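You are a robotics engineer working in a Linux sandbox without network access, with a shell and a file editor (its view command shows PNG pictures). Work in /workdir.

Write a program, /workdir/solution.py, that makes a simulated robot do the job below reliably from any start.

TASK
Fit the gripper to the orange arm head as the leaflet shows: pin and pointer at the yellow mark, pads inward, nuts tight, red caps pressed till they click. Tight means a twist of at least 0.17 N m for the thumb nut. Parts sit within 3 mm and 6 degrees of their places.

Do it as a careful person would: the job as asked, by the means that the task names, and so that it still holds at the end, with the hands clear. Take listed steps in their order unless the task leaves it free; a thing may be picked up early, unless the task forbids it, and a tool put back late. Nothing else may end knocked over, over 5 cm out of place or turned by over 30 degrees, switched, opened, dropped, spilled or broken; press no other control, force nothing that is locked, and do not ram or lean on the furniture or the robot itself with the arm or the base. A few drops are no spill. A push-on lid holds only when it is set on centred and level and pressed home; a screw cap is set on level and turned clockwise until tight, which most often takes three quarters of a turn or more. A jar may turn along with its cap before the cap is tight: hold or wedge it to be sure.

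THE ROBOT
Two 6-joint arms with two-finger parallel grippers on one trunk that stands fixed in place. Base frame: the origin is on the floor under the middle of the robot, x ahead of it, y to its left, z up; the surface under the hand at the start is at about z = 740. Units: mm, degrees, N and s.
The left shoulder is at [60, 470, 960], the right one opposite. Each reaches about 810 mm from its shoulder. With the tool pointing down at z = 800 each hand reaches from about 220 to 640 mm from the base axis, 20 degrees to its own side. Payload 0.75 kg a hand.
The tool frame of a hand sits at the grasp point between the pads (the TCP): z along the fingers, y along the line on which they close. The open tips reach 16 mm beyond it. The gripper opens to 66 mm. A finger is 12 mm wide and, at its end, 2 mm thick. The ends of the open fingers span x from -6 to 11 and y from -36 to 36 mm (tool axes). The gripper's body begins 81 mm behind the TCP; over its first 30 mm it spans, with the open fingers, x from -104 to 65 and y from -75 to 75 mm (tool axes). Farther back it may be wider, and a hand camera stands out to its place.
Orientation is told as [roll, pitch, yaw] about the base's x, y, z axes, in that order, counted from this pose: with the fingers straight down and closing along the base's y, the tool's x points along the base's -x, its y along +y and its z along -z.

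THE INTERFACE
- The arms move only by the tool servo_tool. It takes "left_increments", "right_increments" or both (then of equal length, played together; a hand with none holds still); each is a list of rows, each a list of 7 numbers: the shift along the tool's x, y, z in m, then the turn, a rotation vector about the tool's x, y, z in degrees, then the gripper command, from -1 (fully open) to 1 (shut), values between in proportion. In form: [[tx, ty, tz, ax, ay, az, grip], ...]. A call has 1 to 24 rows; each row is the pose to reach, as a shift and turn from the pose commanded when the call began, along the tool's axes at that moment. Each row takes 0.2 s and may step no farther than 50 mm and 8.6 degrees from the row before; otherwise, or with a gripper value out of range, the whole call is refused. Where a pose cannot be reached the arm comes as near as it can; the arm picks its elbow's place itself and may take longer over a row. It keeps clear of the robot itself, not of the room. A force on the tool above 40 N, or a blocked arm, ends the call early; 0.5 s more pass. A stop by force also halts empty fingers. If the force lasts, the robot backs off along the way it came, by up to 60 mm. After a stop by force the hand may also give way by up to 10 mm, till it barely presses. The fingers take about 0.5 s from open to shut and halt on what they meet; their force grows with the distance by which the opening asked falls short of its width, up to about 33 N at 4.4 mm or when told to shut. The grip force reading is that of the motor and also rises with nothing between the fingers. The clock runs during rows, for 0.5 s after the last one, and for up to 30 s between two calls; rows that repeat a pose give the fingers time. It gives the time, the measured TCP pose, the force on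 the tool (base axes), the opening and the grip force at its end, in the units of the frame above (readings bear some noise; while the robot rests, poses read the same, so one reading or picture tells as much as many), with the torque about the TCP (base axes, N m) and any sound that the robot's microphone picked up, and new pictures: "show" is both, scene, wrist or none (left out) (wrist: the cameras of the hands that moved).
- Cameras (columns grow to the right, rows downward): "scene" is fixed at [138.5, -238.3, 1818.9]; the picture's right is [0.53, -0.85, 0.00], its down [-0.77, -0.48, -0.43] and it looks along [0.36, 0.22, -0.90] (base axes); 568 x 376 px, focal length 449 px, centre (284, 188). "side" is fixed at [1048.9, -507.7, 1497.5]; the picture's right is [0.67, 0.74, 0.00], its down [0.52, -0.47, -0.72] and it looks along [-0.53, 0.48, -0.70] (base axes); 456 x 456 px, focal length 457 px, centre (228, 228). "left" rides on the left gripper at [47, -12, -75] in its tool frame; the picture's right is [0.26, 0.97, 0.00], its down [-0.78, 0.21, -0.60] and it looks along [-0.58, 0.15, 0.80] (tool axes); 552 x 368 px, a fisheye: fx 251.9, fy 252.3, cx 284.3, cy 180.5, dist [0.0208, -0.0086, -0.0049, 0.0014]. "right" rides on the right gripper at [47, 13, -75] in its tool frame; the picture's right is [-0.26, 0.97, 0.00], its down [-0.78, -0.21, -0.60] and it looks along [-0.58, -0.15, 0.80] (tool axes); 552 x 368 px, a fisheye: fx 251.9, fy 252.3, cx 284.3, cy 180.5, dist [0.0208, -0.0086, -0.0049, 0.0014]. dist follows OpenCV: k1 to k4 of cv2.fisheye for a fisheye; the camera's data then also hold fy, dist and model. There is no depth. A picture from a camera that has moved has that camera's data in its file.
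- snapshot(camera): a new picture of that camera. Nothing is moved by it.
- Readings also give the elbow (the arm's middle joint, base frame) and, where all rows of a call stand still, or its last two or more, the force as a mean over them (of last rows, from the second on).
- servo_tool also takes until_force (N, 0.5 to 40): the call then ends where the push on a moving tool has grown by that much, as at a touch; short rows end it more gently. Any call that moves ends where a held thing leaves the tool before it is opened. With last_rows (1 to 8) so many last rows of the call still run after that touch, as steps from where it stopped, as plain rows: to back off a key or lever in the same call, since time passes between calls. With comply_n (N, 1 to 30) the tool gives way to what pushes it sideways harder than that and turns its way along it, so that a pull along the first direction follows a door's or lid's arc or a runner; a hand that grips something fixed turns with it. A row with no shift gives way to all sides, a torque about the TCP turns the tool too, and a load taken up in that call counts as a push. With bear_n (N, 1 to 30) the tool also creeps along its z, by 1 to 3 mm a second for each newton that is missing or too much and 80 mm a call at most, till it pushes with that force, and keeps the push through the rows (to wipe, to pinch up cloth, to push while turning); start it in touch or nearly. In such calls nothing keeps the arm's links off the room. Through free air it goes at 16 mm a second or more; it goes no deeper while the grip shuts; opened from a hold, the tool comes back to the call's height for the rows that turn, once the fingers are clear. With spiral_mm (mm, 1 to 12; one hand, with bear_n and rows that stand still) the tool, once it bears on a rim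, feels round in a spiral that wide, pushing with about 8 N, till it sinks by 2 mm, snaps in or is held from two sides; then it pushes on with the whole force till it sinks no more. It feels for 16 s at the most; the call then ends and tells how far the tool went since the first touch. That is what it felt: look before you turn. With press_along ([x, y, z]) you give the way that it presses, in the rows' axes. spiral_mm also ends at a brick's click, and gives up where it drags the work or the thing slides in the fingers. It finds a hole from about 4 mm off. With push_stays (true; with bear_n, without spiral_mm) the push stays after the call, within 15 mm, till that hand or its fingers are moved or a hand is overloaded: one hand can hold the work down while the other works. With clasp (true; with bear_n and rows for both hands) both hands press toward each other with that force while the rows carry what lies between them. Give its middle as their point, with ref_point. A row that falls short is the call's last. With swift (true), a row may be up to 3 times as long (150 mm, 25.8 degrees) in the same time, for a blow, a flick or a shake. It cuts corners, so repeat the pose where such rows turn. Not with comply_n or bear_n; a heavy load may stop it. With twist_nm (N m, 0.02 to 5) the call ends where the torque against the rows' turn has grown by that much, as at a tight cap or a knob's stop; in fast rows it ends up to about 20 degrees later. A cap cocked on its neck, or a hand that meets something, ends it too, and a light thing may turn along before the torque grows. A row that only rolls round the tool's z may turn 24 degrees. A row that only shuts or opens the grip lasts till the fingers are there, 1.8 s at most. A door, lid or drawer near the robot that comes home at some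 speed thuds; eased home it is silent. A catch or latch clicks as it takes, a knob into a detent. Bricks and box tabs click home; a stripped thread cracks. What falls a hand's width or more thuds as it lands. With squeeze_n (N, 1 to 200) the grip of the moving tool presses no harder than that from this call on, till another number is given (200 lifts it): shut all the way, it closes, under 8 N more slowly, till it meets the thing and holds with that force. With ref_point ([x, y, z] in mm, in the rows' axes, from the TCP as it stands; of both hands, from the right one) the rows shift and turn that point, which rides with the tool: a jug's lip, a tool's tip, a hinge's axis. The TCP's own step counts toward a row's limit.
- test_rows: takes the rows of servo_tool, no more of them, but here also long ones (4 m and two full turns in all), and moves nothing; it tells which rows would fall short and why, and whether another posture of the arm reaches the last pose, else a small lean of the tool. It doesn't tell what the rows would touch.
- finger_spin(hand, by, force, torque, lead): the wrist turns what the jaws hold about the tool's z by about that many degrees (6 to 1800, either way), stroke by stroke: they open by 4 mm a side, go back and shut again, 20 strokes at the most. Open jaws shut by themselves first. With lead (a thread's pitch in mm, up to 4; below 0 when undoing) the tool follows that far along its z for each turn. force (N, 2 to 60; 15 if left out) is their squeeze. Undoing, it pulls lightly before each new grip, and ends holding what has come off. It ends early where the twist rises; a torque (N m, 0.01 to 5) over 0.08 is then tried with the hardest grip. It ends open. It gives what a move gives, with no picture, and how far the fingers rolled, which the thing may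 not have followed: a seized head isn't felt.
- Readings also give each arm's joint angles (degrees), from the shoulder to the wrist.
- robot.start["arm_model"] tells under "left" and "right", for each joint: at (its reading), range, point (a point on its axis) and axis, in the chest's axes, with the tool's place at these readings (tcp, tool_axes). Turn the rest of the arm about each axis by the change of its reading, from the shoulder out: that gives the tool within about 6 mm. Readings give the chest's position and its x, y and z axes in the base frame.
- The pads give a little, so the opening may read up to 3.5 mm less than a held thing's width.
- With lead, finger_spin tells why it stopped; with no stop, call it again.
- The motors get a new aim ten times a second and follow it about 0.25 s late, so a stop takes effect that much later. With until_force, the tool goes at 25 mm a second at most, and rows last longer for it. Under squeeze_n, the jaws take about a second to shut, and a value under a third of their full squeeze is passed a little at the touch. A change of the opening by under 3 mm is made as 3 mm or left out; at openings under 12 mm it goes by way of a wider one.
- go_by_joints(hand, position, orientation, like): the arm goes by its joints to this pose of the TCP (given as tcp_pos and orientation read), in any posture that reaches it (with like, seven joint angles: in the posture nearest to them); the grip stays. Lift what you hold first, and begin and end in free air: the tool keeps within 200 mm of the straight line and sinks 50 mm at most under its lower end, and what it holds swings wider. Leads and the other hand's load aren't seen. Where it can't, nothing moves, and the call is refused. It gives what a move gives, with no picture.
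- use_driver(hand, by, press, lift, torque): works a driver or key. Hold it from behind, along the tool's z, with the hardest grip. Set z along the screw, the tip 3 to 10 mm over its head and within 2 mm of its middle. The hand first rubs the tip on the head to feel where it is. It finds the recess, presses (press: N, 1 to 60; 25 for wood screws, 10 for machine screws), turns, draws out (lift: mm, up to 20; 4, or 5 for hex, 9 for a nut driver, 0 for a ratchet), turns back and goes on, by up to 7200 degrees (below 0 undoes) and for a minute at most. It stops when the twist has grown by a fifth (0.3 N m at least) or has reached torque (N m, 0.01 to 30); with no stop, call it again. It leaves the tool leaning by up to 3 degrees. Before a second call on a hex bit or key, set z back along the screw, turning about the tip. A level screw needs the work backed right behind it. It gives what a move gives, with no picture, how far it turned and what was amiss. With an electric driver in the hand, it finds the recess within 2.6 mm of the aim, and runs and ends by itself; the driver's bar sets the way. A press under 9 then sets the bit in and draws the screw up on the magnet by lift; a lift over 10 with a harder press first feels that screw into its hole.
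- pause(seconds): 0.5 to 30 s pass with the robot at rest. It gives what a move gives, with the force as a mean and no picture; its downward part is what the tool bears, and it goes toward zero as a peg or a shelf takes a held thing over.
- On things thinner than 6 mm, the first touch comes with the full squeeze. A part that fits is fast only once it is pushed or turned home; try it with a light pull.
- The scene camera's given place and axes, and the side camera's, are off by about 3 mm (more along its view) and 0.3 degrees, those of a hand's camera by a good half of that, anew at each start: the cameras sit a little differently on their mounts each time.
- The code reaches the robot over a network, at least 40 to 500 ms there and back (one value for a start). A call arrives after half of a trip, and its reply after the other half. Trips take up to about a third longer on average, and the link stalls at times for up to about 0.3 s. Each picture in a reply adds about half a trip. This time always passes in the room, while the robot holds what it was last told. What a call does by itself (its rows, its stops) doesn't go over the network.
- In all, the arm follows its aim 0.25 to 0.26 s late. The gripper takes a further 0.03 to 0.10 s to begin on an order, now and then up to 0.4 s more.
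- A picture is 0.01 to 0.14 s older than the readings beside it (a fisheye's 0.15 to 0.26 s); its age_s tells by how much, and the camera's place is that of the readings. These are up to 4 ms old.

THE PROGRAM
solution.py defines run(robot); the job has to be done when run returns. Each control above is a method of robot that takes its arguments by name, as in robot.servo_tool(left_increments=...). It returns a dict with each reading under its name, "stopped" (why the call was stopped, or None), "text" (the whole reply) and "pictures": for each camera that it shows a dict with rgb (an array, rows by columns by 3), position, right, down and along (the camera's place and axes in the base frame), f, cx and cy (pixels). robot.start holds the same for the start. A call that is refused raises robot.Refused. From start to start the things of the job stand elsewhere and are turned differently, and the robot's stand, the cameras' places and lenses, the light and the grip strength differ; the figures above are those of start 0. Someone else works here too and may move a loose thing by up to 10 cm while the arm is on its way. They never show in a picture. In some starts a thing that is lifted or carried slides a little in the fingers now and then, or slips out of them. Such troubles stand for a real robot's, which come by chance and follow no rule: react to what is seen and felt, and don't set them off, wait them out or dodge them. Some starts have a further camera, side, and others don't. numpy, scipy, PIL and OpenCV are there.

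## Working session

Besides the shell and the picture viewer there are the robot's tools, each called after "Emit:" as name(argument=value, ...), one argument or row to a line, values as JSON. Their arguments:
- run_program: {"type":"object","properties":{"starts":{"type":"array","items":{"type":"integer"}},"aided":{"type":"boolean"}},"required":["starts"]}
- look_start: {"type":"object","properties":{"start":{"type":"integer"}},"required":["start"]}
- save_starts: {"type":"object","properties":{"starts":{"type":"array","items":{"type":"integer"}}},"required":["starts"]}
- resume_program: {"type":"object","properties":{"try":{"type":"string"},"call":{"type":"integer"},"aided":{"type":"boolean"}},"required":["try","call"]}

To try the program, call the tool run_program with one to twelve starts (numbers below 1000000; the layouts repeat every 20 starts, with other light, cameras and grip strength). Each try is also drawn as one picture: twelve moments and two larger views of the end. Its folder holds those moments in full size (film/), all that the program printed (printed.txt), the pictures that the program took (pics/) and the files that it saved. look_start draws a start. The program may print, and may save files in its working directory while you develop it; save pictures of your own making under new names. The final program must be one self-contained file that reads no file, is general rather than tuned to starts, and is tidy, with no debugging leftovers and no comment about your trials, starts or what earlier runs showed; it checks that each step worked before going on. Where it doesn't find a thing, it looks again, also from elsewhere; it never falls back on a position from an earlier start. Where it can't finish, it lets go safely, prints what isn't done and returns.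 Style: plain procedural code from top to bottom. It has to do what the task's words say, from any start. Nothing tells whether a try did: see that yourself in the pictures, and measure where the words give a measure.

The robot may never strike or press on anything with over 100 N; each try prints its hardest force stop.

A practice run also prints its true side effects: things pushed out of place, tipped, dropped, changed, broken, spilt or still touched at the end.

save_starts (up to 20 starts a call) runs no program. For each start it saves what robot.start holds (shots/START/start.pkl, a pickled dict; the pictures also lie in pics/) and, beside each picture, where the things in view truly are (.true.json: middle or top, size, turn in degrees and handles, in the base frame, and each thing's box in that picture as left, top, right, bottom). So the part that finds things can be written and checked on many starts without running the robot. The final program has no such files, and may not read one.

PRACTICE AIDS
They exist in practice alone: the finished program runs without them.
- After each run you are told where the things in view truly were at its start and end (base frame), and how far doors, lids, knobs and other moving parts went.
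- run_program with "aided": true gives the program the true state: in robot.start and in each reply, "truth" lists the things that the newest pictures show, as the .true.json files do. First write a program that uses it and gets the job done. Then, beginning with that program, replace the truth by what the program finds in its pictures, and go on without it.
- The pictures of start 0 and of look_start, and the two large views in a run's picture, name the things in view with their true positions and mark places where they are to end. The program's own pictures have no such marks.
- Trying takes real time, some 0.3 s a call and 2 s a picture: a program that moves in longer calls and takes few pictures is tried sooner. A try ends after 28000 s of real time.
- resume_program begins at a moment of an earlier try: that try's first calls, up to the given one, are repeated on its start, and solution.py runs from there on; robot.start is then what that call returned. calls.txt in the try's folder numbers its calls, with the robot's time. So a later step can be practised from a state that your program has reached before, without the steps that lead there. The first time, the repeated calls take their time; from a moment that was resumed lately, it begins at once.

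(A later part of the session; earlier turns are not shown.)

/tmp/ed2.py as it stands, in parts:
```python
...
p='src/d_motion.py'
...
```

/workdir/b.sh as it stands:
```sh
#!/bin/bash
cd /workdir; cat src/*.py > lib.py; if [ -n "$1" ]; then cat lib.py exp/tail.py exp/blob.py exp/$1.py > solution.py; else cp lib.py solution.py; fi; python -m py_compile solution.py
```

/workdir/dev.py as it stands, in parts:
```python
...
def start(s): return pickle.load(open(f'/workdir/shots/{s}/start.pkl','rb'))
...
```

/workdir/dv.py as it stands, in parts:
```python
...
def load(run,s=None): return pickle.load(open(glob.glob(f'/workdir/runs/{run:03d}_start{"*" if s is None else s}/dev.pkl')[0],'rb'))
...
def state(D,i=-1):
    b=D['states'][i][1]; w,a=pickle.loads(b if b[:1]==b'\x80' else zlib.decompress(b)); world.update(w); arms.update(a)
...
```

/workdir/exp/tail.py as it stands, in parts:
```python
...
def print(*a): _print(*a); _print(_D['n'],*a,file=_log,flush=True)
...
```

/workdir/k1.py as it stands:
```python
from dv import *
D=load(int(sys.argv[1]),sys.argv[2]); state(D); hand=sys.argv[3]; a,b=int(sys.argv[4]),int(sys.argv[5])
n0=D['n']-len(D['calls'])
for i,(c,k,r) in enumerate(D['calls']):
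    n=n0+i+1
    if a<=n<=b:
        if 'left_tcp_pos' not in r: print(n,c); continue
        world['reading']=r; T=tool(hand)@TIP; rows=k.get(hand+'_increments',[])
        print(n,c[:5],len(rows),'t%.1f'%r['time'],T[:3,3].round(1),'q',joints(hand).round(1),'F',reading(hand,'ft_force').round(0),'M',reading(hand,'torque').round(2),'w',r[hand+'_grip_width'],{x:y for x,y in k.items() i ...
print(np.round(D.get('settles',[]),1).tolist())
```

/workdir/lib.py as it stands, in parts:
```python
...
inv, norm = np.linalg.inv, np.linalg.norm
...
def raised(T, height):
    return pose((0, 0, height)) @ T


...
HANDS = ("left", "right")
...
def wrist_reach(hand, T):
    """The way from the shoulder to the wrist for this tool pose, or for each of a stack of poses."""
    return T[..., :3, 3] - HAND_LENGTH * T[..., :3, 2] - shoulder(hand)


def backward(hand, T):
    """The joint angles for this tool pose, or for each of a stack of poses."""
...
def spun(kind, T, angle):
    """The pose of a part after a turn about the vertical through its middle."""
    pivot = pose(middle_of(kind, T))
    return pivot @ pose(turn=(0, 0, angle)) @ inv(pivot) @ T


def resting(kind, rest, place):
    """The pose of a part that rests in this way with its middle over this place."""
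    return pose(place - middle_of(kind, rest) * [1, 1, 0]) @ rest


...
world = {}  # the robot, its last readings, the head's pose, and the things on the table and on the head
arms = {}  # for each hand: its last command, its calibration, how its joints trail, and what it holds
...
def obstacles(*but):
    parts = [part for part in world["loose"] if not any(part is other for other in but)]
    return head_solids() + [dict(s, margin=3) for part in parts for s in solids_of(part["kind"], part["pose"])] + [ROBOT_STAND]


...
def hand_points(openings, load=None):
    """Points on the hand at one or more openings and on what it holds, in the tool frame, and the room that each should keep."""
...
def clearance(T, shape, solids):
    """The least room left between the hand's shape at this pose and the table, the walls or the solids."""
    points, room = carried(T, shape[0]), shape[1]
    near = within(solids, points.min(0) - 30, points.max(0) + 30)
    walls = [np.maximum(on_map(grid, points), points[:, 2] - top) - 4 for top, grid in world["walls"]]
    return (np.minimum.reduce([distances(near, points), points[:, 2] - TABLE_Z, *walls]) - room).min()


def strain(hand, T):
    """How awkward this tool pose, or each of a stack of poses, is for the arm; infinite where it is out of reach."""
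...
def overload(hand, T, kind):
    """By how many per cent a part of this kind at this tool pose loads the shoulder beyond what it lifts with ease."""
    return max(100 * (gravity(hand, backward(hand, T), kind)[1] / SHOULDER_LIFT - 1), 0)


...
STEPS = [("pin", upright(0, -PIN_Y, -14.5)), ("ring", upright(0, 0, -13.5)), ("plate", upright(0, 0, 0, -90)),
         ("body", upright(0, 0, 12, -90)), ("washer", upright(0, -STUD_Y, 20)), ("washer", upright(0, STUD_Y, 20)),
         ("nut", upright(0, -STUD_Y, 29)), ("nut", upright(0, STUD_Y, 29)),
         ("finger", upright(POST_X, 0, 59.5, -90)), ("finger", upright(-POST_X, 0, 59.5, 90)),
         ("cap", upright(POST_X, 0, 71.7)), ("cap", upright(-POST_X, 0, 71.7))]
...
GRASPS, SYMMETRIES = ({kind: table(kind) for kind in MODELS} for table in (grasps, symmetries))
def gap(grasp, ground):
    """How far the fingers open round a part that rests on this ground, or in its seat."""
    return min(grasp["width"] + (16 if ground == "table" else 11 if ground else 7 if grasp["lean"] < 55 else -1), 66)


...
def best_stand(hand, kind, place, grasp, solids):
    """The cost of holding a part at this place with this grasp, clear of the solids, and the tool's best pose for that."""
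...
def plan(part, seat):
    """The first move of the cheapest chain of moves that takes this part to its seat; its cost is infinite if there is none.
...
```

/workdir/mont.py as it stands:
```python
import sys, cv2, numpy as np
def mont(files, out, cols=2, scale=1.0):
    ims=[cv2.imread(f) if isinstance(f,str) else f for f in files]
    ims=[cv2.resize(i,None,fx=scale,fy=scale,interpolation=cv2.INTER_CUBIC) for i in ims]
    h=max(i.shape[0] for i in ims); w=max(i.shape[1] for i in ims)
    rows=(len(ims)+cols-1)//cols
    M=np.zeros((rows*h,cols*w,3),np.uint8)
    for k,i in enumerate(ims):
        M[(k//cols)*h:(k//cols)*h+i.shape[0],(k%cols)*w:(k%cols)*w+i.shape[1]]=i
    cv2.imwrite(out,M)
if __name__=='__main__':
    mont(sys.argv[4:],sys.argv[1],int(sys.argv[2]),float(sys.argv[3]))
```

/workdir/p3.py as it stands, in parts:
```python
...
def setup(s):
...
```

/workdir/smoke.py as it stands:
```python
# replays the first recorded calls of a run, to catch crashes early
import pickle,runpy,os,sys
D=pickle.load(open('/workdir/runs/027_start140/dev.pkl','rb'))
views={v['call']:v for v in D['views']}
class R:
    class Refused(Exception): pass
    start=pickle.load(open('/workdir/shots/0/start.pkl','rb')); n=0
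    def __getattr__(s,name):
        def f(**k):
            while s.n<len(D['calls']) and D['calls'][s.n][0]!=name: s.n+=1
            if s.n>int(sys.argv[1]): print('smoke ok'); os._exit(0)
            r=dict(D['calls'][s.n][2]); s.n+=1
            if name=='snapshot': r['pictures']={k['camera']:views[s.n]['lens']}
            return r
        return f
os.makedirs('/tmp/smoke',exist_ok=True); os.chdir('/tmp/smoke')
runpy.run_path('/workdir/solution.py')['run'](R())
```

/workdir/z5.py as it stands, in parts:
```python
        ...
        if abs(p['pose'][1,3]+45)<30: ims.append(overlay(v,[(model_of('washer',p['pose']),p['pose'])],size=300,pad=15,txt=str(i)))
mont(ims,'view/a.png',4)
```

```bash
cd /workdir && export OMP_NUM_THREADS=1; cat > z19.py <<'EOF'
from p3 import *
for s,xy,yaw in ((10,(698,221),-67),(5,(722,222),116)):
    setup(s); world['fitted']=STEPS[:3]; world['loose']=[p for p in world['loose'] if p['kind'] not in('pin','ring','plate','body')]
    T=spun('body',resting('body',np.eye(4),np.array([*xy,740.])),yaw); part=dict(kind='body',pose=T,ground='table',sure=1); world['loose'].append(part); so=obstacles(part)
    print(s,plan(part,STEPS[3][1])['cost'])
    for g in GRASPS['body']:
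        st=T@g['tool']
        if norm(wrist_reach('left',st))<612:
            print(g['lean'],g['lever'],'yaw %.0f'%np.degrees(np.arctan2(st[1,2],st[0,2])),'str %.0f %.0f'%(norm(wrist_reach('left',st)),norm(wrist_reach('left',raised(st,40)))),backward('left',st).round(),'strain',strain('left',st).round(1),strain('left',raised(st,40)).round(1),'cl %.1f'%clearance(st,hand_points([gap(g,'table'),g['width']-3]),so),'over %.1f'%overload('left',st,'body'),'%.1f'%best_stand('left','body',part,g,so)[0])
EOF
python z19.py
```

```text
10 15.069886527894694
36 0.0 yaw 23 str 605 605 [ 29.  79.  15. -31.  65.  60.] strain inf inf cl 19.9 over 6.9 inf
42 0.0 yaw 23 str 595 594 [ 31.  71.  33. -41.  56.  71.] strain inf 2.1 cl 19.9 over 5.8 inf
48 0.0 yaw 23 str 587 585 [ 32.  69.  40. -51.  51.  81.] strain inf 1.4 cl 20.0 over 4.9 inf
54 0.0 yaw 23 str 580 577 [ 33.  69.  45. -62.  50.  92.] strain inf 1.1 cl 16.5 over 4.0 inf
-54 0.0 yaw 23 str 578 574 [ 34.  69.  46. -63.  49. -86.] strain inf 1.0 cl -4.9 over 3.5 inf
-48 0.0 yaw 23 str 584 581 [ 32.  69.  42. -52.  51. -96.] strain inf 1.2 cl 2.0 over 4.2 inf
-42 0.0 yaw 23 str 591 590 [  31.   70.   36.  -42.   54. -106.] strain inf 1.8 cl 13.7 over 5.1 inf
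-36 0.0 yaw 23 str 601 600 [  30.   74.   26.  -33.   61. -116.] strain inf inf cl 18.1 over 6.1 inf
-30 0.0 yaw 23 str 612 612 [  28.   80.   11.  -24.   71. -124.] strain inf inf cl 20.1 over 6.3 inf
-54 29.0 yaw -67 str 571 566 [ 6. 69. 50. 65. 51. 79.] strain inf 0.7 cl -23.4 over 1.2 inf
-48 29.0 yaw -67 str 575 571 [ 7. 68. 48. 56. 51. 88.] strain 0.9 0.7 cl -6.5 over 1.8 inf
-42 29.0 yaw -67 str 581 578 [ 8. 68. 44. 46. 53. 97.] strain inf 1.0 cl 1.7 over 2.6 inf
-36 29.0 yaw -67 str 589 587 [ 10.  70.  38.  36.  56. 106.] strain inf 1.5 cl 1.6 over 3.5 inf
-30 29.0 yaw -67 str 598 598 [ 11.  73.  29.  28.  63. 115.] strain inf inf cl 1.6 over 4.6 inf
-24 29.0 yaw -67 str 609 609 [ 13.  81.  11.  20.  74. 123.] strain inf inf cl 1.5 over 5.1 inf
30 29.0 yaw -67 str 603 603 [ 12.  76.  22.  27.  66. -63.] strain inf inf cl 1.3 over 5.4 inf
36 29.0 yaw -67 str 593 592 [ 11.  71.  35.  35.  58. -71.] strain inf 1.7 cl 1.4 over 4.3 inf
42 29.0 yaw -67 str 584 582 [  9.  69.  42.  45.  54. -80.] strain inf 1.1 cl 1.4 over 3.3 inf
48 29.0 yaw -67 str 577 574 [  8.  68.  47.  55.  51. -90.] strain 1.0 0.8 cl 1.5 over 2.4 2.9
54 29.0 yaw -67 str 572 568 [  6.  68.  50.  65.  51. -99.] strain inf 0.8 cl 1.0 over 1.7 inf
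5 inf
-54 0.0 yaw 26 str 602 598 [ 33.  79.  24. -56.  57. -97.] strain inf inf cl -32.5 over 6.7 inf
-48 0.0 yaw 26 str 607 605 [  32.   84.   11.  -45.   63. -109.] strain inf inf cl -31.1 over 7.1 inf
48 0.0 yaw 26 str 610 608 [ 32.  83.  11. -45.  63.  70.] strain inf inf cl 19.7 over 7.3 inf
54 0.0 yaw 26 str 604 601 [ 33.  81.  20. -54.  59.  80.] strain inf inf cl 10.4 over 7.2 inf
-54 29.0 yaw -64 str 580 575 [ 6. 71. 45. 64. 50. 84.] strain inf 1.0 cl -23.4 over 3.3 inf
-48 29.0 yaw -64 str 585 581 [ 8. 71. 42. 53. 50. 94.] strain inf 1.2 cl -6.5 over 4.0 inf
-42 29.0 yaw -64 str 592 589 [  9.  72.  36.  43.  53. 104.] strain inf 1.7 cl 1.7 over 4.8 inf
-36 29.0 yaw -64 str 600 599 [ 10.  75.  27.  33.  59. 114.] strain inf inf cl 1.6 over 5.8 inf
-30 29.0 yaw -64 str 611 610 [ 12.  82.  11.  25.  69. 122.] strain inf inf cl 1.6 over 6.1 inf
36 29.0 yaw -64 str 605 604 [ 11.  79.  18.  32.  63. -63.] strain inf inf cl 1.4 over 6.6 inf
42 29.0 yaw -64 str 595 593 [  9.  73.  33.  42.  55. -74.] strain inf inf cl 1.4 over 5.6 inf
48 29.0 yaw -64 str 588 584 [  8.  71.  39.  52.  51. -84.] strain inf 1.4 cl 1.5 over 4.6 inf
54 29.0 yaw -64 str 582 577 [  7.  71.  44.  63.  50. -94.] strain inf 1.1 cl 1.0 over 3.8 inf
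```

```bash
cd /workdir && export OMP_NUM_THREADS=1; python - <<'EOF'
from dv import *
st=pickle.load(open('shots/0/start.pkl','rb'))
for h in HANDS:
    m=st['arm_model'][h]; print([ (j.get('name'),j['range']) for j in (m['joints'] if isinstance(m,dict) and 'joints' in m else m)] if 1 else '')
O=[];Q=[]
for d in sorted(glob.glob('runs/03[1-4]_start*/dev.pkl')):
    D=pickle.load(open(d,'rb'))
    if not D['states']: continue
    state(D,0); O+=[arms[h]['offsets'] for h in HANDS]
    Q.append(max(c[2][h+'_joint angles'][1] for c in D['calls'] if 'left_tcp_pos' in c[2] for h in HANDS))
O=np.array(O); print(O.std(0),O.min(0),O.max(0)); print(sorted(Q))
EOF
```

```text
Traceback (most recent call last):
  File "<stdin>", line 4, in <module>
AttributeError: 'str' object has no attribute 'get'
```

```bash
cd /workdir && export OMP_NUM_THREADS=1; python - <<'EOF'
from dv import *
st=pickle.load(open('shots/0/start.pkl','rb'))
print(st['arm_model']['left'])
O=[];Q=[]
for d in sorted(glob.glob('runs/03[1-4]_start*/dev.pkl')):
    D=pickle.load(open(d,'rb'))
    if not D['states']: continue
    state(D,0); O+=[arms[h]['offsets'] for h in HANDS]
    Q.append(max(c[2][h+'_joint angles'][1] for c in D['calls'] if 'left_tcp_pos' in c[2] for h in HANDS))
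O=np.array(O); print(O.std(0),O.min(0),O.max(0)); print(sorted(Q))
EOF
```

```text
{'at': [51.51, 15.16, 0.0, 70.92, 0.01, 95.16, 51.39], 'range': [[-175.0, 175.0], [-104.0, 70.0], [0.0, 0.0], [2.0, 178.0], [-175.0, 175.0], [-105.0, 126.0], [-175.0, 175.0]], 'point': [[60.0, 470.0, -48.0], [60.0, 470.0, 0.0], [60.0, 470.0, 0.0], [144.6, 363.6, 274.0], [268.8, 207.4, 287.7], [330.9, 129.3, 294.5], [329.4, 131.1, 189.8]], 'axis': [[0.0, 0.0, -1.0], [0.7827, 0.6224, 0.0], [0.0, 0.0, 0.0], [0.7827, 0.6224, 0.0], [-0.6209, 0.7809, -0.0683], [0.7827, 0.6223, -0.0002], [0.0137, -0.0169, 0.9998]], 'slides': [False, False, False, False, False, False, False], 'tcp': [328.2, 132.7, 94.8], 'tool_axes': [[-0.9999, 0.0012, 0.0129], [0.0014, 0.9999, 0.0169], [-0.0129, 0.0169, -0.9998]]}
[1.03 0.22 0.3  2.57 1.11 2.76] [-2.02 -0.39 -0.76 -5.29 -1.95 -5.49] [2.59 0.68 0.51 5.25 2.47 9.17]
[49.1, 57.8, 59.7, 59.7, 60.1, 60.2, 60.3, 60.3, 61.2, 61.4, 61.6, 63.3, 64.3, 65.0, 65.1, 65.2, 65.3, 65.5, 65.5, 65.7, 65.8, 65.8, 66.1, 66.3, 66.5, 66.5, 66.6, 66.6, 67.0, 67.1, 67.2, 67.8, 68.0, 68.2, 68.2, 68.3, 68.5]
```

```bash
cd /workdir && export OMP_NUM_THREADS=1; ./b.sh full; python -u smoke.py 30 | tail -2; rm -rf src_035; cp -r src src_035
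```

```text
smoke ok
```

Emit:
run_program(
  starts=[238,239,240,241,242,243,244,245,246,247,253,258],
)

```text
start 238: the program ran to its end; ended at 1423 s after 814 calls; force stops 0; side effects: none; picture: runs/035_start238/film.png
truly, at the start (base frame, mm): centring ring middle [399.0, -36.0, 752.0], turned 119.0 degrees; index pin middle [366.0, 91.0, 752.0], turned -111.0 degrees; adaptor plate middle [453.0, 246.0, 746.0], turned 127.0 degrees; gripper body middle [651.0, 137.0, 774.0], turned 19.0 degrees; thick washer middle [425.0, -310.0, 744.0], turned -38.0 degrees; gripper finger middle [682.0, -397.0, 767.0], turned 8.0 degrees; thick washer middle [594.0, -286.0, 744.0], turned -147.0 degrees; gripper finger middle [395.0, -254.0, 767.0], turned 76.0 degrees; thumb nut middle [472.0, -200.0, 752.0], turned -130.0 degrees; lock cap middle [534.0, -324.0, 748.0], turned -127.0 degrees; thumb nut middle [618.0, -358.0, 752.0], turned -54.0 degrees; lock cap middle [556.0, -474.0, 748.0], turned 12.0 degrees
truly, at the end (base frame, mm): centring ring middle [540.0, -80.0, 839.0], turned 123.0 degrees; adaptor plate middle [540.0, -80.0, 846.0], turned -90.0 degrees; gripper body middle [540.0, -87.0, 886.0], turned -90.0 degrees; thick washer middle [540.0, -20.0, 864.0], turned -179.0 degrees; gripper finger middle [506.0, -79.0, 927.0], turned 90.0 degrees; thick washer middle [540.0, -140.0, 864.0], turned -130.0 degrees; gripper finger middle [575.0, -80.0, 927.0], turned -91.0 degrees; thumb nut middle [540.0, -20.0, 881.0], turned 168.0 degrees; lock cap middle [583.0, -80.0, 921.0], turned -33.0 degrees; thumb nut middle [540.0, -140.0, 881.0], turned -36.0 degrees; lock cap middle [497.0, -80.0, 921.0], turned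 -19.0 degrees
Trying again: the cap does not come to rest over its seat
calls 814 views 103 cpu 200 time 1422.5 settle [1.03 1.43]

start 239: the program ran to its end; ended at 4278 s after 1582 calls; force stops 0; side effects: none; picture: runs/035_start239/film.png
truly, at the start (base frame, mm): centring ring middle [322.0, -25.0, 752.0], turned 25.0 degrees; index pin middle [321.0, 38.0, 752.0], turned -14.0 degrees; adaptor plate middle [414.0, 262.0, 746.0], turned -38.0 degrees; gripper body middle [635.0, 251.0, 774.0], turned -107.0 degrees; thick washer middle [423.0, -343.0, 744.0], turned 65.0 degrees; gripper finger middle [640.0, -185.0, 767.0], turned -52.0 degrees; thick washer middle [470.0, -150.0, 744.0], turned 3.0 degrees; gripper finger middle [536.0, -258.0, 767.0], turned -124.0 degrees; thumb nut middle [351.0, -107.0, 752.0], turned -162.0 degrees; lock cap middle [537.0, -130.0, 748.0], turned -113.0 degrees; thumb nut middle [405.0, -180.0, 752.0], turned 27.0 degrees; lock cap middle [468.0, -286.0, 748.0], turned 166.0 degrees
truly, at the end (base frame, mm): centring ring middle [490.0, 20.0, 839.0], turned 68.0 degrees; index pin middle [490.0, -15.0, 838.0], turned 48.0 degrees; adaptor plate middle [490.0, 20.0, 846.0], turned -90.0 degrees; gripper body middle [490.0, 14.0, 886.0], turned -90.0 degrees; thick washer middle [490.0, 80.0, 864.0], turned 131.0 degrees; gripper finger middle [482.0, -13.0, 857.0], turned -90.0 degrees; thick washer middle [490.0, -40.0, 864.0], turned -30.0 degrees; gripper finger middle [525.0, 21.0, 927.0], turned -90.0 degrees; thumb nut middle [490.0, -40.0, 881.0], turned -121.0 degrees; lock cap middle [537.0, -130.0, 748.0], turned -113.0 degrees; thumb nut middle [490.0, 80.0, 881.0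], turned 60.0 degrees; lock cap middle [468.0, -286.0, 748.0], turned 166.0 degrees
Trying again: the washer is not where it was seen
Trying again: the finger has slid between the fingers
Trying again: the finger does not show clearly
Trying again: the finger does not show clearly
Not done: finger, cap, cap (the finger was not found)
calls 1582 views 351 cpu 2002 time 4278.2 settle [0.96 1.1 ]

start 240: the program ran to its end; ended at 1457 s after 675 calls; force stops 0; side effects: none; picture: runs/035_start240/film.png
truly, at the start (base frame, mm): centring ring middle [383.0, 213.0, 752.0], turned -4.0 degrees; index pin middle [349.0, 80.0, 752.0], turned 15.0 degrees; adaptor plate middle [497.0, 274.0, 746.0], turned 117.0 degrees; gripper body middle [695.0, 284.0, 774.0], turned 88.0 degrees; thick washer middle [403.0, -392.0, 744.0], turned 147.0 degrees; gripper finger middle [316.0, -68.0, 767.0], turned 42.0 degrees; thick washer middle [476.0, -186.0, 744.0], turned 58.0 degrees; gripper finger middle [657.0, -334.0, 767.0], turned 176.0 degrees; thumb nut middle [532.0, -152.0, 752.0], turned 5.0 degrees; lock cap middle [569.0, -275.0, 748.0], turned 131.0 degrees; thumb nut middle [484.0, -257.0, 752.0], turned -85.0 degrees; lock cap middle [461.0, -388.0, 748.0], turned -167.0 degrees
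truly, at the end (base frame, mm): centring ring middle [490.0, 20.0, 839.0], turned -74.0 degrees; index pin middle [490.0, -15.0, 838.0], turned -50.0 degrees; adaptor plate middle [491.0, 20.0, 846.0], turned -90.0 degrees; gripper body middle [490.0, 12.0, 886.0], turned -90.0 degrees; thick washer middle [490.0, 80.0, 864.0], turned -150.0 degrees; gripper finger middle [455.0, 19.0, 927.0], turned 90.0 degrees; thick washer middle [490.0, -40.0, 864.0], turned 113.0 degrees; gripper finger middle [525.0, 19.0, 927.0], turned -89.0 degrees; thumb nut middle [490.0, 80.0, 881.0], turned -68.0 degrees; lock cap middle [533.0, 19.0, 921.0], turned 54.0 degrees; thumb nut middle [490.0, -40.0, 881.0], turned -116.0 degrees; lock cap middle [447.0, 19.0, 921.0], turned 111.0 degrees
calls 675 views 99 cpu 187 time 1457.3 settle [0.76 1.01]

start 241: the program ran to its end; ended at 1413 s after 674 calls; force stops 0; side effects: none; picture: runs/035_start241/film.png
truly, at the start (base frame, mm): centring ring middle [350.0, 70.0, 752.0], turned -65.0 degrees; index pin middle [349.0, 145.0, 752.0], turned 88.0 degrees; adaptor plate middle [464.0, 229.0, 746.0], turned 165.0 degrees; gripper body middle [656.0, 268.0, 774.0], turned 23.0 degrees; thick washer middle [341.0, -36.0, 744.0], turned -48.0 degrees; gripper finger middle [597.0, -291.0, 767.0], turned 18.0 degrees; thick washer middle [594.0, -227.0, 744.0], turned -67.0 degrees; gripper finger middle [317.0, -126.0, 767.0], turned -129.0 degrees; thumb nut middle [442.0, -161.0, 752.0], turned -10.0 degrees; lock cap middle [676.0, -173.0, 748.0], turned -147.0 degrees; thumb nut middle [533.0, -182.0, 752.0], turned -175.0 degrees; lock cap middle [426.0, -227.0, 748.0], turned -124.0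 degrees
truly, at the end (base frame, mm): centring ring middle [490.0, 20.0, 839.0], turned -15.0 degrees; index pin middle [490.0, -15.0, 838.0], turned 180.0 degrees; adaptor plate middle [490.0, 19.0, 846.0], turned -90.0 degrees; gripper body middle [490.0, 12.0, 886.0], turned -90.0 degrees; thick washer middle [490.0, 80.0, 864.0], turned -34.0 degrees; gripper finger middle [455.0, 19.0, 927.0], turned 91.0 degrees; thick washer middle [490.0, -40.0, 864.0], turned -47.0 degrees; gripper finger middle [525.0, 20.0, 927.0], turned -89.0 degrees; thumb nut middle [490.0, 80.0, 881.0], turned -127.0 degrees; lock cap middle [533.0, 19.0, 921.0], turned 101.0 degrees; thumb nut middle [490.0, -40.0, 881.0], turned -176.0 degrees; lock cap middle [447.0, 19.0, 921.0], turned -35.0 degrees
calls 674 views 96 cpu 178 time 1413.3 settle [0.68 1.03]

start 242: the program ran to its end; ended at 1667 s after 722 calls; force stops 0; side effects: none; picture: runs/035_start242/film.png
truly, at the start (base frame, mm): centring ring middle [377.0, 360.0, 752.0], turned -46.0 degrees; index pin middle [380.0, 186.0, 752.0], turned -113.0 degrees; adaptor plate middle [524.0, 230.0, 746.0], turned -147.0 degrees; gripper body middle [730.0, 330.0, 774.0], turned 173.0 degrees; thick washer middle [325.0, 80.0, 744.0], turned 124.0 degrees; gripper finger middle [645.0, -229.0, 767.0], turned -109.0 degrees; thick washer middle [303.0, -219.0, 744.0], turned 72.0 degrees; gripper finger middle [426.0, -150.0, 767.0], turned 129.0 degrees; thumb nut middle [550.0, -155.0, 752.0], turned -77.0 degrees; lock cap middle [479.0, -116.0, 748.0], turned 111.0 degrees; thumb nut middle [344.0, -354.0, 752.0], turned -54.0 degrees; lock cap middle [606.0, -154.0, 748.0], turned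 -136.0 degrees
truly, at the end (base frame, mm): centring ring middle [490.0, 20.0, 839.0], turned -153.0 degrees; adaptor plate middle [490.0, 19.0, 846.0], turned -90.0 degrees; gripper body middle [490.0, 13.0, 886.0], turned -90.0 degrees; thick washer middle [490.0, -40.0, 864.0], turned 104.0 degrees; gripper finger middle [525.0, 20.0, 927.0], turned -90.0 degrees; thick washer middle [490.0, 80.0, 864.0], turned 120.0 degrees; gripper finger middle [455.0, 20.0, 927.0], turned 90.0 degrees; thumb nut middle [490.0, -40.0, 881.0], turned -70.0 degrees; lock cap middle [533.0, 19.0, 921.0], turned 16.0 degrees; thumb nut middle [490.0, 80.0, 881.0], turned 69.0 degrees; lock cap middle [447.0, 20.0, 921.0], turned -163.0 degrees
Trying again: the right arm was stopped: stopped in row 5 (right hand): the held thing left the tool; the commanded pose is now the measured one
calls 722 views 106 cpu 194 time 1667.0 settle [0.71 0.9 ]

start 243: the program ran to its end; ended at 1339 s after 689 calls; force stops 0; side effects: none; picture: runs/035_start243/film.png
truly, at the start (base frame, mm): centring ring middle [367.0, -91.0, 752.0], turned -111.0 degrees; index pin middle [278.0, 243.0, 752.0], turned 72.0 degrees; adaptor plate middle [367.0, 294.0, 746.0], turned 99.0 degrees; gripper body middle [555.0, 299.0, 774.0], turned 53.0 degrees; thick washer middle [289.0, 78.0, 744.0], turned 173.0 degrees; gripper finger middle [465.0, -230.0, 767.0], turned 150.0 degrees; thick washer middle [245.0, -17.0, 744.0], turned -164.0 degrees; gripper finger middle [578.0, -79.0, 767.0], turned 133.0 degrees; thumb nut middle [455.0, -90.0, 752.0], turned -89.0 degrees; lock cap middle [596.0, -151.0, 748.0], turned -133.0 degrees; thumb nut middle [328.0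, -236.0, 752.0], turned -111.0 degrees; lock cap middle [533.0, -277.0, 748.0], turned 77.0 degrees
truly, at the end (base frame, mm): centring ring middle [440.0, 70.0, 839.0], turned -106.0 degrees; adaptor plate middle [440.0, 71.0, 846.0], turned -90.0 degrees; gripper body middle [440.0, 63.0, 886.0], turned -90.0 degrees; thick washer middle [440.0, 10.0, 864.0], turned 157.0 degrees; gripper finger middle [476.0, 70.0, 927.0], turned -90.0 degrees; thick washer middle [440.0, 130.0, 864.0], turned -160.0 degrees; gripper finger middle [405.0, 70.0, 927.0], turned 90.0 degrees; thumb nut middle [440.0, 10.0, 881.0], turned -60.0 degrees; lock cap middle [483.0, 70.0, 921.0], turned 128.0 degrees; thumb nut middle [440.0, 130.0, 881.0], turned -56.0 degrees; lock cap middle [397.0, 70.0, 921.0], turned 31.0 degrees
calls 689 views 98 cpu 166 time 1338.8 settle [0.81 0.98]

start 244: the program ran to its end; ended at 1378 s after 714 calls; force stops 0; side effects: none; picture: runs/035_start244/film.png
truly, at the start (base frame, mm): centring ring middle [453.0, 259.0, 752.0], turned 70.0 degrees; index pin middle [411.0, 215.0, 752.0], turned 142.0 degrees; adaptor plate middle [412.0, 416.0, 746.0], turned 1.0 degrees; gripper body middle [627.0, 242.0, 774.0], turned 86.0 degrees; thick washer middle [288.0, 137.0, 744.0], turned -47.0 degrees; gripper finger middle [631.0, -359.0, 767.0], turned 101.0 degrees; thick washer middle [346.0, -79.0, 744.0], turned 104.0 degrees; gripper finger middle [482.0, -236.0, 767.0], turned -176.0 degrees; thumb nut middle [555.0, -124.0, 752.0], turned -34.0 degrees; lock cap middle [622.0, -163.0, 748.0], turned -42.0 degrees; thumb nut middle [600.0, -211.0, 752.0], turned -39.0 degrees; lock cap middle [509.0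, -301.0, 748.0], turned 121.0 degrees
truly, at the end (base frame, mm): centring ring middle [490.0, 20.0, 839.0], turned -4.0 degrees; index pin middle [490.0, -15.0, 838.0], turned -147.0 degrees; adaptor plate middle [490.0, 20.0, 846.0], turned -90.0 degrees; gripper body middle [490.0, 12.0, 886.0], turned -90.0 degrees; thick washer middle [490.0, 80.0, 864.0], turned 31.0 degrees; gripper finger middle [455.0, 19.0, 927.0], turned 90.0 degrees; thick washer middle [490.0, -40.0, 864.0], turned 143.0 degrees; gripper finger middle [525.0, 19.0, 927.0], turned -87.0 degrees; thumb nut middle [490.0, 80.0, 881.0], turned -96.0 degrees; lock cap middle [533.0, 19.0, 921.0], turned -173.0 degrees; thumb nut middle [490.0, -40.0, 881.0], turned -22.0 degrees; lock cap middle [447.0, 19.0, 921.0], turned 45.0 degrees
calls 714 views 103 cpu 190 time 1378.2 settle [0.83 0.97]

start 245: the program ran to its end; ended at 1399 s after 738 calls; force stops 0; side effects: none; picture: runs/035_start245/film.png
truly, at the start (base frame, mm): centring ring middle [315.0, 367.0, 752.0], turned 114.0 degrees; index pin middle [257.0, 107.0, 752.0], turned 90.0 degrees; adaptor plate middle [485.0, 360.0, 746.0], turned -78.0 degrees; gripper body middle [696.0, 226.0, 774.0], turned 107.0 degrees; thick washer middle [295.0, -47.0, 744.0], turned -173.0 degrees; gripper finger middle [413.0, -146.0, 767.0], turned -11.0 degrees; thick washer middle [342.0, -161.0, 744.0], turned -170.0 degrees; gripper finger middle [281.0, -107.0, 767.0], turned 148.0 degrees; thumb nut middle [292.0, 52.0, 752.0], turned 19.0 degrees; lock cap middle [493.0, -87.0, 748.0], turned -23.0 degrees; thumb nut middle [383.0, -234.0, 752.0], turned -101.0 degrees; lock cap middle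 [482.0, -149.0, 748.0], turned 173.0 degrees; leaflet middle [722.0, -199.0, 873.0], turned -104.0 degrees
truly, at the end (base frame, mm): centring ring middle [440.0, 70.0, 839.0], turned 89.0 degrees; index pin middle [440.0, 35.0, 838.0], turned 69.0 degrees; adaptor plate middle [440.0, 70.0, 846.0], turned -90.0 degrees; gripper body middle [440.0, 62.0, 886.0], turned -90.0 degrees; thick washer middle [440.0, 10.0, 864.0], turned -156.0 degrees; gripper finger middle [475.0, 70.0, 927.0], turned -90.0 degrees; thick washer middle [440.0, 130.0, 864.0], turned -120.0 degrees; gripper finger middle [406.0, 69.0, 927.0], turned 91.0 degrees; thumb nut middle [440.0, 10.0, 881.0], turned -24.0 degrees; lock cap middle [483.0, 69.0, 921.0], turned -168.0 degrees; thumb nut middle [440.0, 130.0, 881.0], turned -54.0 degrees; lock cap middle [397.0, 69.0, 921.0], turned -147.0 degrees
calls 738 views 111 cpu 190 time 1399.2 settle [0.73 0.93]

start 246: the program ran to its end; ended at 1500 s after 705 calls; force stops 0; side effects: none; picture: runs/035_start246/film.png
truly, at the start (base frame, mm): centring ring middle [307.0, -6.0, 752.0], turned 117.0 degrees; index pin middle [335.0, 66.0, 752.0], turned 174.0 degrees; adaptor plate middle [454.0, 277.0, 746.0], turned 98.0 degrees; gripper body middle [640.0, 255.0, 774.0], turned 21.0 degrees; thick washer middle [682.0, -215.0, 744.0], turned 24.0 degrees; gripper finger middle [580.0, -145.0, 767.0], turned 49.0 degrees; thick washer middle [532.0, -239.0, 744.0], turned 128.0 degrees; gripper finger middle [327.0, -333.0, 767.0], turned 72.0 degrees; thumb nut middle [454.0, -136.0, 752.0], turned -119.0 degrees; lock cap middle [501.0, -144.0, 748.0], turned 8.0 degrees; thumb nut middle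 [344.0, -108.0, 752.0], turned 113.0 degrees; lock cap middle [680.0, -153.0, 748.0], turned 88.0 degrees
truly, at the end (base frame, mm): centring ring middle [490.0, 20.0, 839.0], turned 177.0 degrees; index pin middle [490.0, -15.0, 838.0], turned -128.0 degrees; adaptor plate middle [490.0, 20.0, 846.0], turned -90.0 degrees; gripper body middle [490.0, 12.0, 886.0], turned -90.0 degrees; thick washer middle [490.0, 80.0, 864.0], turned 49.0 degrees; gripper finger middle [455.0, 20.0, 927.0], turned 91.0 degrees; thick washer middle [490.0, -40.0, 864.0], turned 114.0 degrees; gripper finger middle [525.0, 19.0, 927.0], turned -89.0 degrees; thumb nut middle [490.0, 80.0, 881.0], turned -109.0 degrees; lock cap middle [533.0, 19.0, 921.0], turned -51.0 degrees; thumb nut middle [490.0, -40.0, 881.0], turned 53.0 degrees; lock cap middle [447.0, 20.0, 921.0], turned 92.0 degrees
Trying again: the nut is not where it was seen
calls 705 views 102 cpu 179 time 1500.3 settle [0.9  1.23]

start 247: the program ran to its end; ended at 1263 s after 642 calls; force stops 0; side effects: none; picture: runs/035_start247/film.png
truly, at the start (base frame, mm): centring ring middle [329.0, 116.0, 752.0], turned -101.0 degrees; index pin middle [329.0, 251.0, 752.0], turned -56.0 degrees; adaptor plate middle [420.0, 207.0, 746.0], turned -86.0 degrees; gripper body middle [571.0, 252.0, 774.0], turned -63.0 degrees; thick washer middle [570.0, -177.0, 744.0], turned 66.0 degrees; gripper finger middle [348.0, -307.0, 767.0], turned -2.0 degrees; thick washer middle [389.0, -395.0, 744.0], turned -7.0 degrees; gripper finger middle [407.0, -178.0, 767.0], turned -100.0 degrees; thumb nut middle [472.0, -226.0, 752.0], turned 55.0 degrees; lock cap middle [519.0, -213.0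, 748.0], turned -10.0 degrees; thumb nut middle [473.0, -447.0, 752.0], turned -179.0 degrees; lock cap middle [573.0, -345.0, 748.0], turned -166.0 degrees
truly, at the end (base frame, mm): centring ring middle [490.0, -30.0, 839.0], turned -121.0 degrees; index pin middle [490.0, -65.0, 838.0], turned 173.0 degrees; adaptor plate middle [490.0, -30.0, 846.0], turned -90.0 degrees; gripper body middle [490.0, -37.0, 886.0], turned -90.0 degrees; thick washer middle [490.0, -90.0, 864.0], turned 88.0 degrees; gripper finger middle [525.0, -30.0, 927.0], turned -91.0 degrees; thick washer middle [490.0, 30.0, 864.0], turned 61.0 degrees; gripper finger middle [455.0, -30.0, 927.0], turned 90.0 degrees; thumb nut middle [490.0, -90.0, 881.0], turned 77.0 degrees; lock cap middle [533.0, -30.0, 921.0], turned 67.0 degrees; thumb nut middle [490.0, 30.0, 881.0], turned 112.0 degrees; lock cap middle [447.0, -30.0, 921.0], turned -136.0 degrees
calls 642 views 93 cpu 176 time 1263.2 settle [0.58 0.86]

start 253: the program ran to its end; ended at 1809 s after 883 calls; force stops 0; side effects: none; picture: runs/035_start253/film.png
truly, at the start (base frame, mm): centring ring middle [394.0, -70.0, 752.0], turned -128.0 degrees; index pin middle [349.0, 59.0, 752.0], turned -78.0 degrees; adaptor plate middle [442.0, 193.0, 746.0], turned 97.0 degrees; gripper body middle [632.0, 242.0, 774.0], turned 31.0 degrees; thick washer middle [717.0, -223.0, 744.0], turned 172.0 degrees; gripper finger middle [373.0, -320.0, 767.0], turned -33.0 degrees; thick washer middle [415.0, -204.0, 744.0], turned -172.0 degrees; gripper finger middle [564.0, -197.0, 767.0], turned -141.0 degrees; thumb nut middle [469.0, -200.0, 752.0], turned 77.0 degrees; lock cap middle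 [549.0, -253.0, 748.0], turned 2.0 degrees; thumb nut middle [526.0, -316.0, 752.0], turned 126.0 degrees; lock cap middle [692.0, -283.0, 748.0], turned 37.0 degrees
truly, at the end (base frame, mm): centring ring middle [540.0, -30.0, 839.0], turned -89.0 degrees; index pin middle [540.0, -65.0, 838.0], turned -114.0 degrees; adaptor plate middle [540.0, -30.0, 846.0], turned -90.0 degrees; gripper body middle [540.0, -37.0, 886.0], turned -90.0 degrees; thick washer middle [540.0, 30.0, 864.0], turned 96.0 degrees; gripper finger middle [575.0, -30.0, 927.0], turned -93.0 degrees; thick washer middle [540.0, -90.0, 864.0], turned -108.0 degrees; gripper finger middle [505.0, -29.0, 927.0], turned 90.0 degrees; thumb nut middle [540.0, 30.0, 881.0], turned -18.0 degrees; lock cap middle [583.0, -30.0, 921.0], turned 66.0 degrees; thumb nut middle [540.0, -90.0, 881.0], turned 96.0 degrees; lock cap middle [497.0, -29.0, 921.0], turned 45.0 degrees
Trying again: the plate is not where it was seen
Trying again: the cap does not come to rest over its seat
calls 883 views 126 cpu 222 time 1808.6 settle [0.93 1.21]

start 258: the program ran to its end; ended at 1573 s after 769 calls; force stops 0; side effects: none; picture: runs/035_start258/film.png
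truly, at the start (base frame, mm): centring ring middle [399.0, -36.0, 752.0], turned 119.0 degrees; index pin middle [366.0, 91.0, 752.0], turned -111.0 degrees; adaptor plate middle [453.0, 246.0, 746.0], turned 127.0 degrees; gripper body middle [651.0, 137.0, 774.0], turned 19.0 degrees; thick washer middle [425.0, -310.0, 744.0], turned -38.0 degrees; gripper finger middle [682.0, -397.0, 767.0], turned 8.0 degrees; thick washer middle [594.0, -286.0, 744.0], turned -147.0 degrees; gripper finger middle [395.0, -254.0, 767.0], turned 76.0 degrees; thumb nut middle [472.0, -200.0, 752.0], turned -130.0 degrees; lock cap middle [534.0, -324.0, 748.0], turned -127.0 degrees; thumb nut middle [618.0, -358.0, 752.0], turned -54.0 degrees; lock cap middle [556.0, -474.0, 748.0], turned 12.0 degrees
truly, at the end (base frame, mm): centring ring middle [540.0, -80.0, 839.0], turned 123.0 degrees; index pin middle [540.0, -115.0, 838.0], turned -161.0 degrees; adaptor plate middle [540.0, -80.0, 846.0], turned -90.0 degrees; gripper body middle [540.0, -86.0, 886.0], turned -90.0 degrees; thick washer middle [540.0, -20.0, 864.0], turned -179.0 degrees; gripper finger middle [505.0, -79.0, 927.0], turned 90.0 degrees; thick washer middle [540.0, -140.0, 864.0], turned -132.0 degrees; gripper finger middle [575.0, -79.0, 927.0], turned -91.0 degrees; thumb nut middle [540.0, -20.0, 881.0], turned 168.0 degrees; lock cap middle [583.0, -79.0, 921.0], turned -56.0 degrees; thumb nut middle [540.0, -140.0, 881.0], turned -34.0 degrees; lock cap middle [497.0, -79.0, 921.0], turned -19.0 degrees
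Trying again: the pin cannot be fitted as it is held
calls 769 views 106 cpu 188 time 1572.6 settle [0.93 1.15]
```

```bash
cd /workdir; n=$(grep -n "finger has slid" runs/035_start239/log.txt | head -1 | cut -d: -f1); sed -n "$((n-14)),$((n+60))p" runs/035_start239/log.txt | grep -v measure_head | cut -c1-200
```

```text
 617 locate v86 0.82 [0.  0.2 1.5] e [0.82 0.82 0.53 0.37] c [0.87 0.86 0.79 0.57] 
 620 note_parts v87 fi0.75(649,-184)
 620 choose ==== finger <649.1 -184.0 739.9 y-53.0 t0.0> right lean24 cost14.6 RELAY<322.0 -115.0 740.0 y90.0 t0.0> t1168
 623 part v88 0.90 [-0.5 -0.  -0.2  0.  -0.   0.4] 
 629 load v89 f1.00 (tight 0.77 wide 0.77) [-0.5  0.5 -0.4  0.2 -0.  -0.1] w23.0 t0.4 
 632 load v90 f1.00 (tight 0.55 wide 0.71) [ 1.9 -0.  -0.1 -0.3  1.4  0.4] w22.8 t1.6 
 634 lower 6.0 () -> 6.3 xy[-0.4  0.7]
 635 lower -2.0 (1.5,) -> 0.5 xy[-0.4  0.4]
 638 part v91 0.84 [-1.7 -0.9 -0.3  0.  -0.   1. ] 
 643 note_parts v92 fi0.79(320,-119) ca0.66(469,-293)
 643 choose ==== finger <320.9 -119.1 740.2 y90.9 t0.0> left lean30 cost7.6  t1211
 647 part v93 0.89 [-0.1  0.5  0.7 -0.   0.   0.4] 
 657 load v94 f1.00 (tight 0.42 wide 0.87) [ 6.8  1.  11.6 -0.2  2.6  0.9] w12.0 t2.3 
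 660 load v95 f0.00 (tight 0.47 wide 0.93) [ 2.2  1.5  2.9  3.8 -0.3 -3.1] w7.8 t5.3 
660 Trying again: the finger has slid between the fingers
 666 note_parts v96 ca0.68(537,-134)
 669 note_parts v97 
 672 note_parts v98 
 681 note_parts v99 
 681 note_parts v100 
 681 note_parts v101 fi0.57(462,114 t0 dark)
 691 tell_rest 0.38 <460.5 86.6 762.0 y174.9 t90.0>
 702 note_parts v105 
 702 note_parts v106 ca0.64(467,-289) ca0.63(538,-134)
 702 note_parts v107 ca0.66(467,-289) ca0.60(537,-134)
 713 note_parts v108 
 713 note_parts v109 
 713 note_parts v110 
 724 note_parts v111 
 724 note_parts v112 ca0.63(539,-132) ca0.63(469,-288)
 724 note_parts v113 ca0.63(539,-131) ca0.60(468,-288)
 735 note_parts v114 
 735 note_parts v115 
 735 note_parts v116 
 746 note_parts v117 ca0.63(467,-289)
 746 note_parts v118 ca0.65(538,-134) ca0.61(467,-289)
 746 note_parts v119 ca0.65(537,-134)
 757 note_parts v120 
 757 note_parts v121 fi0.41(413,-94 t89 table)
 757 note_parts v122 
 762 note_parts v123 ca0.79(468,-289) ca0.74(538,-134) fi0.33(413,-94 t89 table)
 772 tell_rest 0.33 <419.7 -126.7 751.9 y-176.6 t90.0>
 781 note_parts v127 
 781 note_parts v128 ca0.63(468,-289)
 781 note_parts v129 ca0.63(468,-288) ca0.63(538,-133)
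 792 note_parts v130 
 792 note_parts v131 
 792 note_parts v132 fi0.48(444,127 t89 dark)
 802 tell_rest 0.37 <420.8 93.5 762.1 y172.3 t90.0>
 813 note_parts v136 
 813 note_parts v137 ca0.66(538,-134) ca0.64(467,-290)
 813 note_parts v138 ca0.61(537,-133) ca0.61(467,-289)
 824 note_parts v139 fi0.38(400,22 t81 dark)
 824 note_parts v140 
 824 note_parts v141 
 834 tell_rest 0.50 <405.2 34.4 773.8 y-178.4 t81.6>
 845 note_parts v145 
 845 note_parts v146 ca0.63(539,-132) ca0.61(468,-288)
 845 note_parts v147 
 856 note_parts v148 
 856 note_parts v149 
 856 note_parts v150 
 867 note_parts v151 ca0.62(467,-289)
 867 note_parts v152 ca0.64(538,-134) ca0.63(467,-289)
 867 note_parts v153 ca0.66(537,-134)
 878 note_parts v154 
 878 note_parts v155 fi0.26(419,-100 t89 table)
 878 note_parts v156 
 883 note_parts v157 ca0.76(538,-133)
 892 note_parts v158 ca0.63(468,-290)
 892 note_parts v159 ca0.66(468,-289)
 892 note_parts v160 ca0.64(538,-132) ca0.62(467,-288)
 903 note_parts v161 
 903 note_parts v162 
 903 note_parts v163 
```

View /workdir/runs/035_start239/film.png

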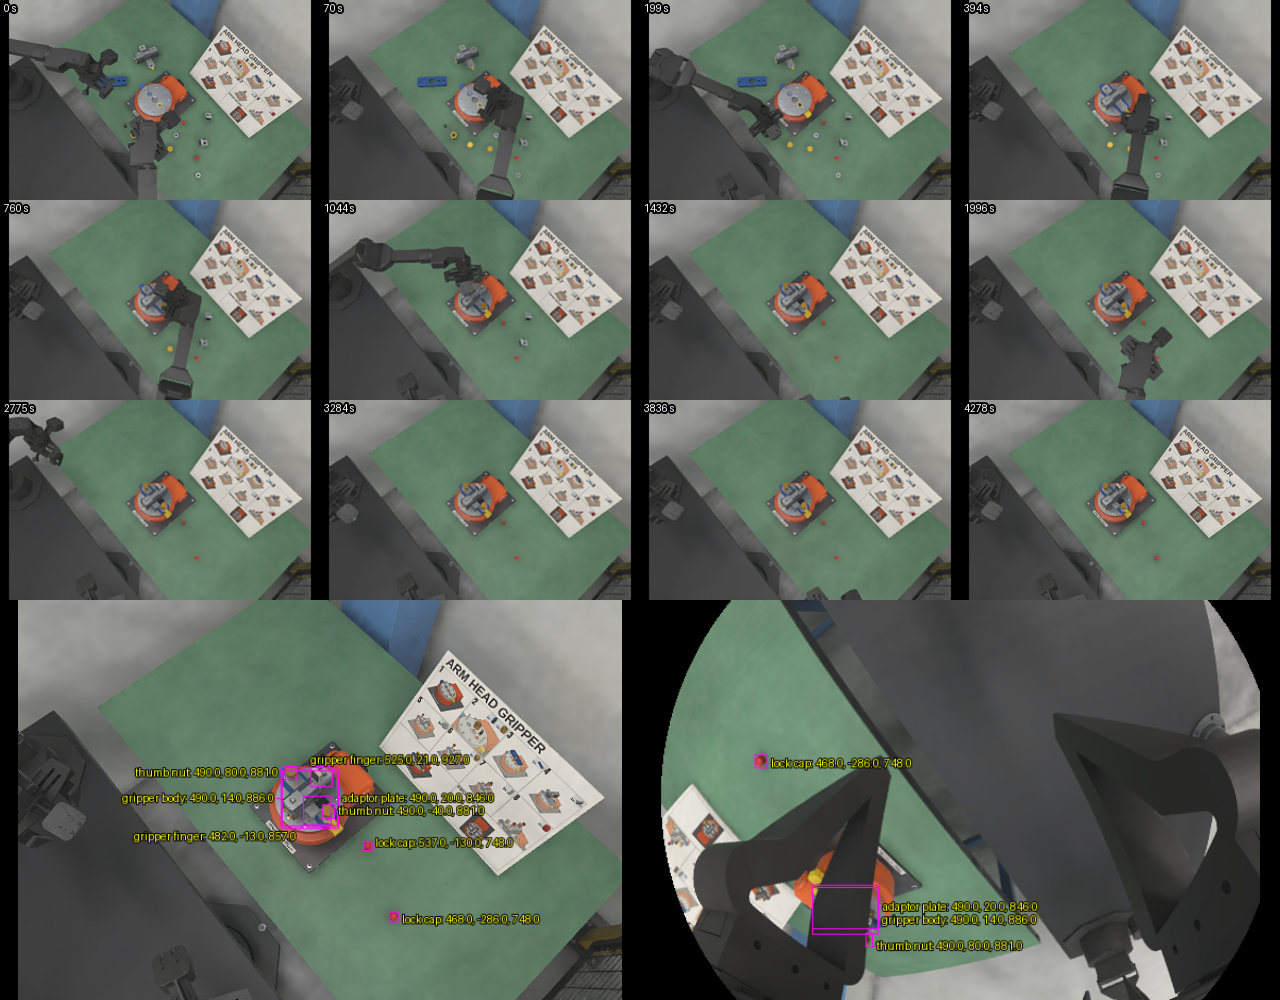

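```bash
cd /workdir && export OMP_NUM_THREADS=1; python k1.py 35 239 left 646 666 | head -22 | cut -c1-190; cat > z20.py <<'EOF'
from dv import *
D=load(35,239); ims=[]
for i in (93,94,95,96,97,98):
    v=D['views'][i]; im=v['lens']['rgb'][::-1,::-1,::-1].copy(); cv2.putText(im,str(i),(5,20),0,.7,(255,255,255),2); ims.append(im)
mont(ims,'view/a.png',3)
EOF
python z20.py
```

```text
646 servo 2 t1218.2 [ 343.2 -119.6  801.9] q [ 60.   53.9  55.1  19.7  45.7 -39.7] F [ 2. -1. -3.] M [-0.01  0.05  0.02] w 31.8 {}  
647 snapshot
648 servo 2 t1219.5 [ 342.5 -119.1  801.6] q [ 60.   53.8  55.4  19.7  45.6 -39.6] F [ 5. -8. -2.] M [-0.01 -0.03 -0.03] w 31.8 {}  
649 servo 2 t1220.8 [ 341.7 -117.   798.7] q [ 60.   53.7  56.1  19.6  45.3 -39.2] F [ 4. -8. -3.] M [ 0.08  0.   -0.02] w 31.8 {}  
650 servo 2 t1221.8 [ 342.9 -118.3  799.8] q [ 60.   53.7  56.1  19.7  44.8 -39.3] F [ 1. -0. -1.] M [ 0.06  0.   -0.01] w 31.8 {}  
651 servo 1 t1223.1 [ 342.  -118.9  800.3] q [ 60.   53.6  56.1  20.   44.8 -39.9] F [-0. -0. -2.] M [ 0.   -0.02  0.02] w 28.8 {}  
652 servo 6 t1225.0 [ 340.  -115.4  776. ] q [ 60.   55.6  56.8  20.8  43.3 -41.1] F [-4.  4.  1.] M [-0.02  0.01 -0.02] w 28.8 {}  
653 servo 2 t1226.1 [ 341.4 -117.5  778.4] q [ 60.   55.6  56.4  20.7  43.1 -40.8] F [-2.  4.  1.] M [ 0.08  0.01 -0.03] w 28.8 {}  
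654 servo 2 t1227.1 [ 343.  -118.5  779.4] q [ 60.   55.7  56.2  20.5  42.9 -40.8] F [-3.  6.  1.] M [-0.02  0.02 -0.02] w 28.8 {}  
655 servo 4 t1228.7 [ 342.9 -119.   779.7] q [ 60.   55.7  56.1  20.7  42.9 -40.8] F [-4.  6.  1.] M [ 0.   -0.05  0.  ] w 12.0 {}  
656 servo 6 t1230.5 [ 341.  -118.8  806.9] q [ 59.9  53.2  55.6  20.3  46.1 -40. ] F [ 1. -0. -3.] M [-0.04 -0.03 -0.03] w 12.0 {}  
657 snapshot
658 servo 19 t1236.0 [473.7  21.1 991.1] q [ 39.2  39.   47.3  25.8  73.6 -53.2] F [ 7. -6.  1.] M [0.1  0.02 0.02] w 7.8 {}  
659 servo 2 t1237.0 [470.3  16.4 977.9] q [ 39.7  39.9  48.1  26.1  72.8 -53.9] F [-3.  2.  0.] M [-0.02  0.03  0.04] w 7.8 {}  
660 snapshot
661 servo 1 t1243.6 [469.   15.6 975.1] q [ 39.8  39.7  49.   26.4  72.1 -54.2] F [ 7. -8.  2.] M [0.03 0.05 0.04] w 7.8 {}  
662 servo 3 t1245.1 [469.   15.9 975.1] q [ 39.7  39.4  49.6  26.4  71.6 -54.3] F [ 7. -6.  1.] M [ 0.    0.08 -0.02] w 28.8 {}  
663 servo 8 t1247.5 [ 469.2   36.7 1017.3] q [ 38.   36.4  46.7  26.3  77.7 -53.5] F [ 2. -1. -2.] M [-0.01 -0.03 -0.06] w 28.8 {}  
664 servo 20 t1252.4 [407.9   4.3 974.5] q [ 60.9  39.7  46.7 -22.4  82.3  65.1] F [-2.  4.  0.] M [ 0.07  0.05 -0.05] w 28.8 {}  
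665 servo 2 t1253.7 [408.2   3.3 974.5] q [ 60.9  39.7  46.7 -22.4  82.   65.1] F [ 1. -2.  1.] M [0.09 0.   0.  ] w 65.8 {}  
666 snapshot
[[1.0, 1.0], [3.0, 0.3], [2.0, 0.2], [1.0, 1.8], [1.0, 1.5], [1.0, 0.8], [1.0, 0.8], [0.0, 0.7], [2.0, 1.2], [0.0, 0.7], [1.0, 0.5], [1.0, 0.6], [0.0, 0.8], [1.0, 0.9], [1.0, 1.4], [3.0, 1.4
```

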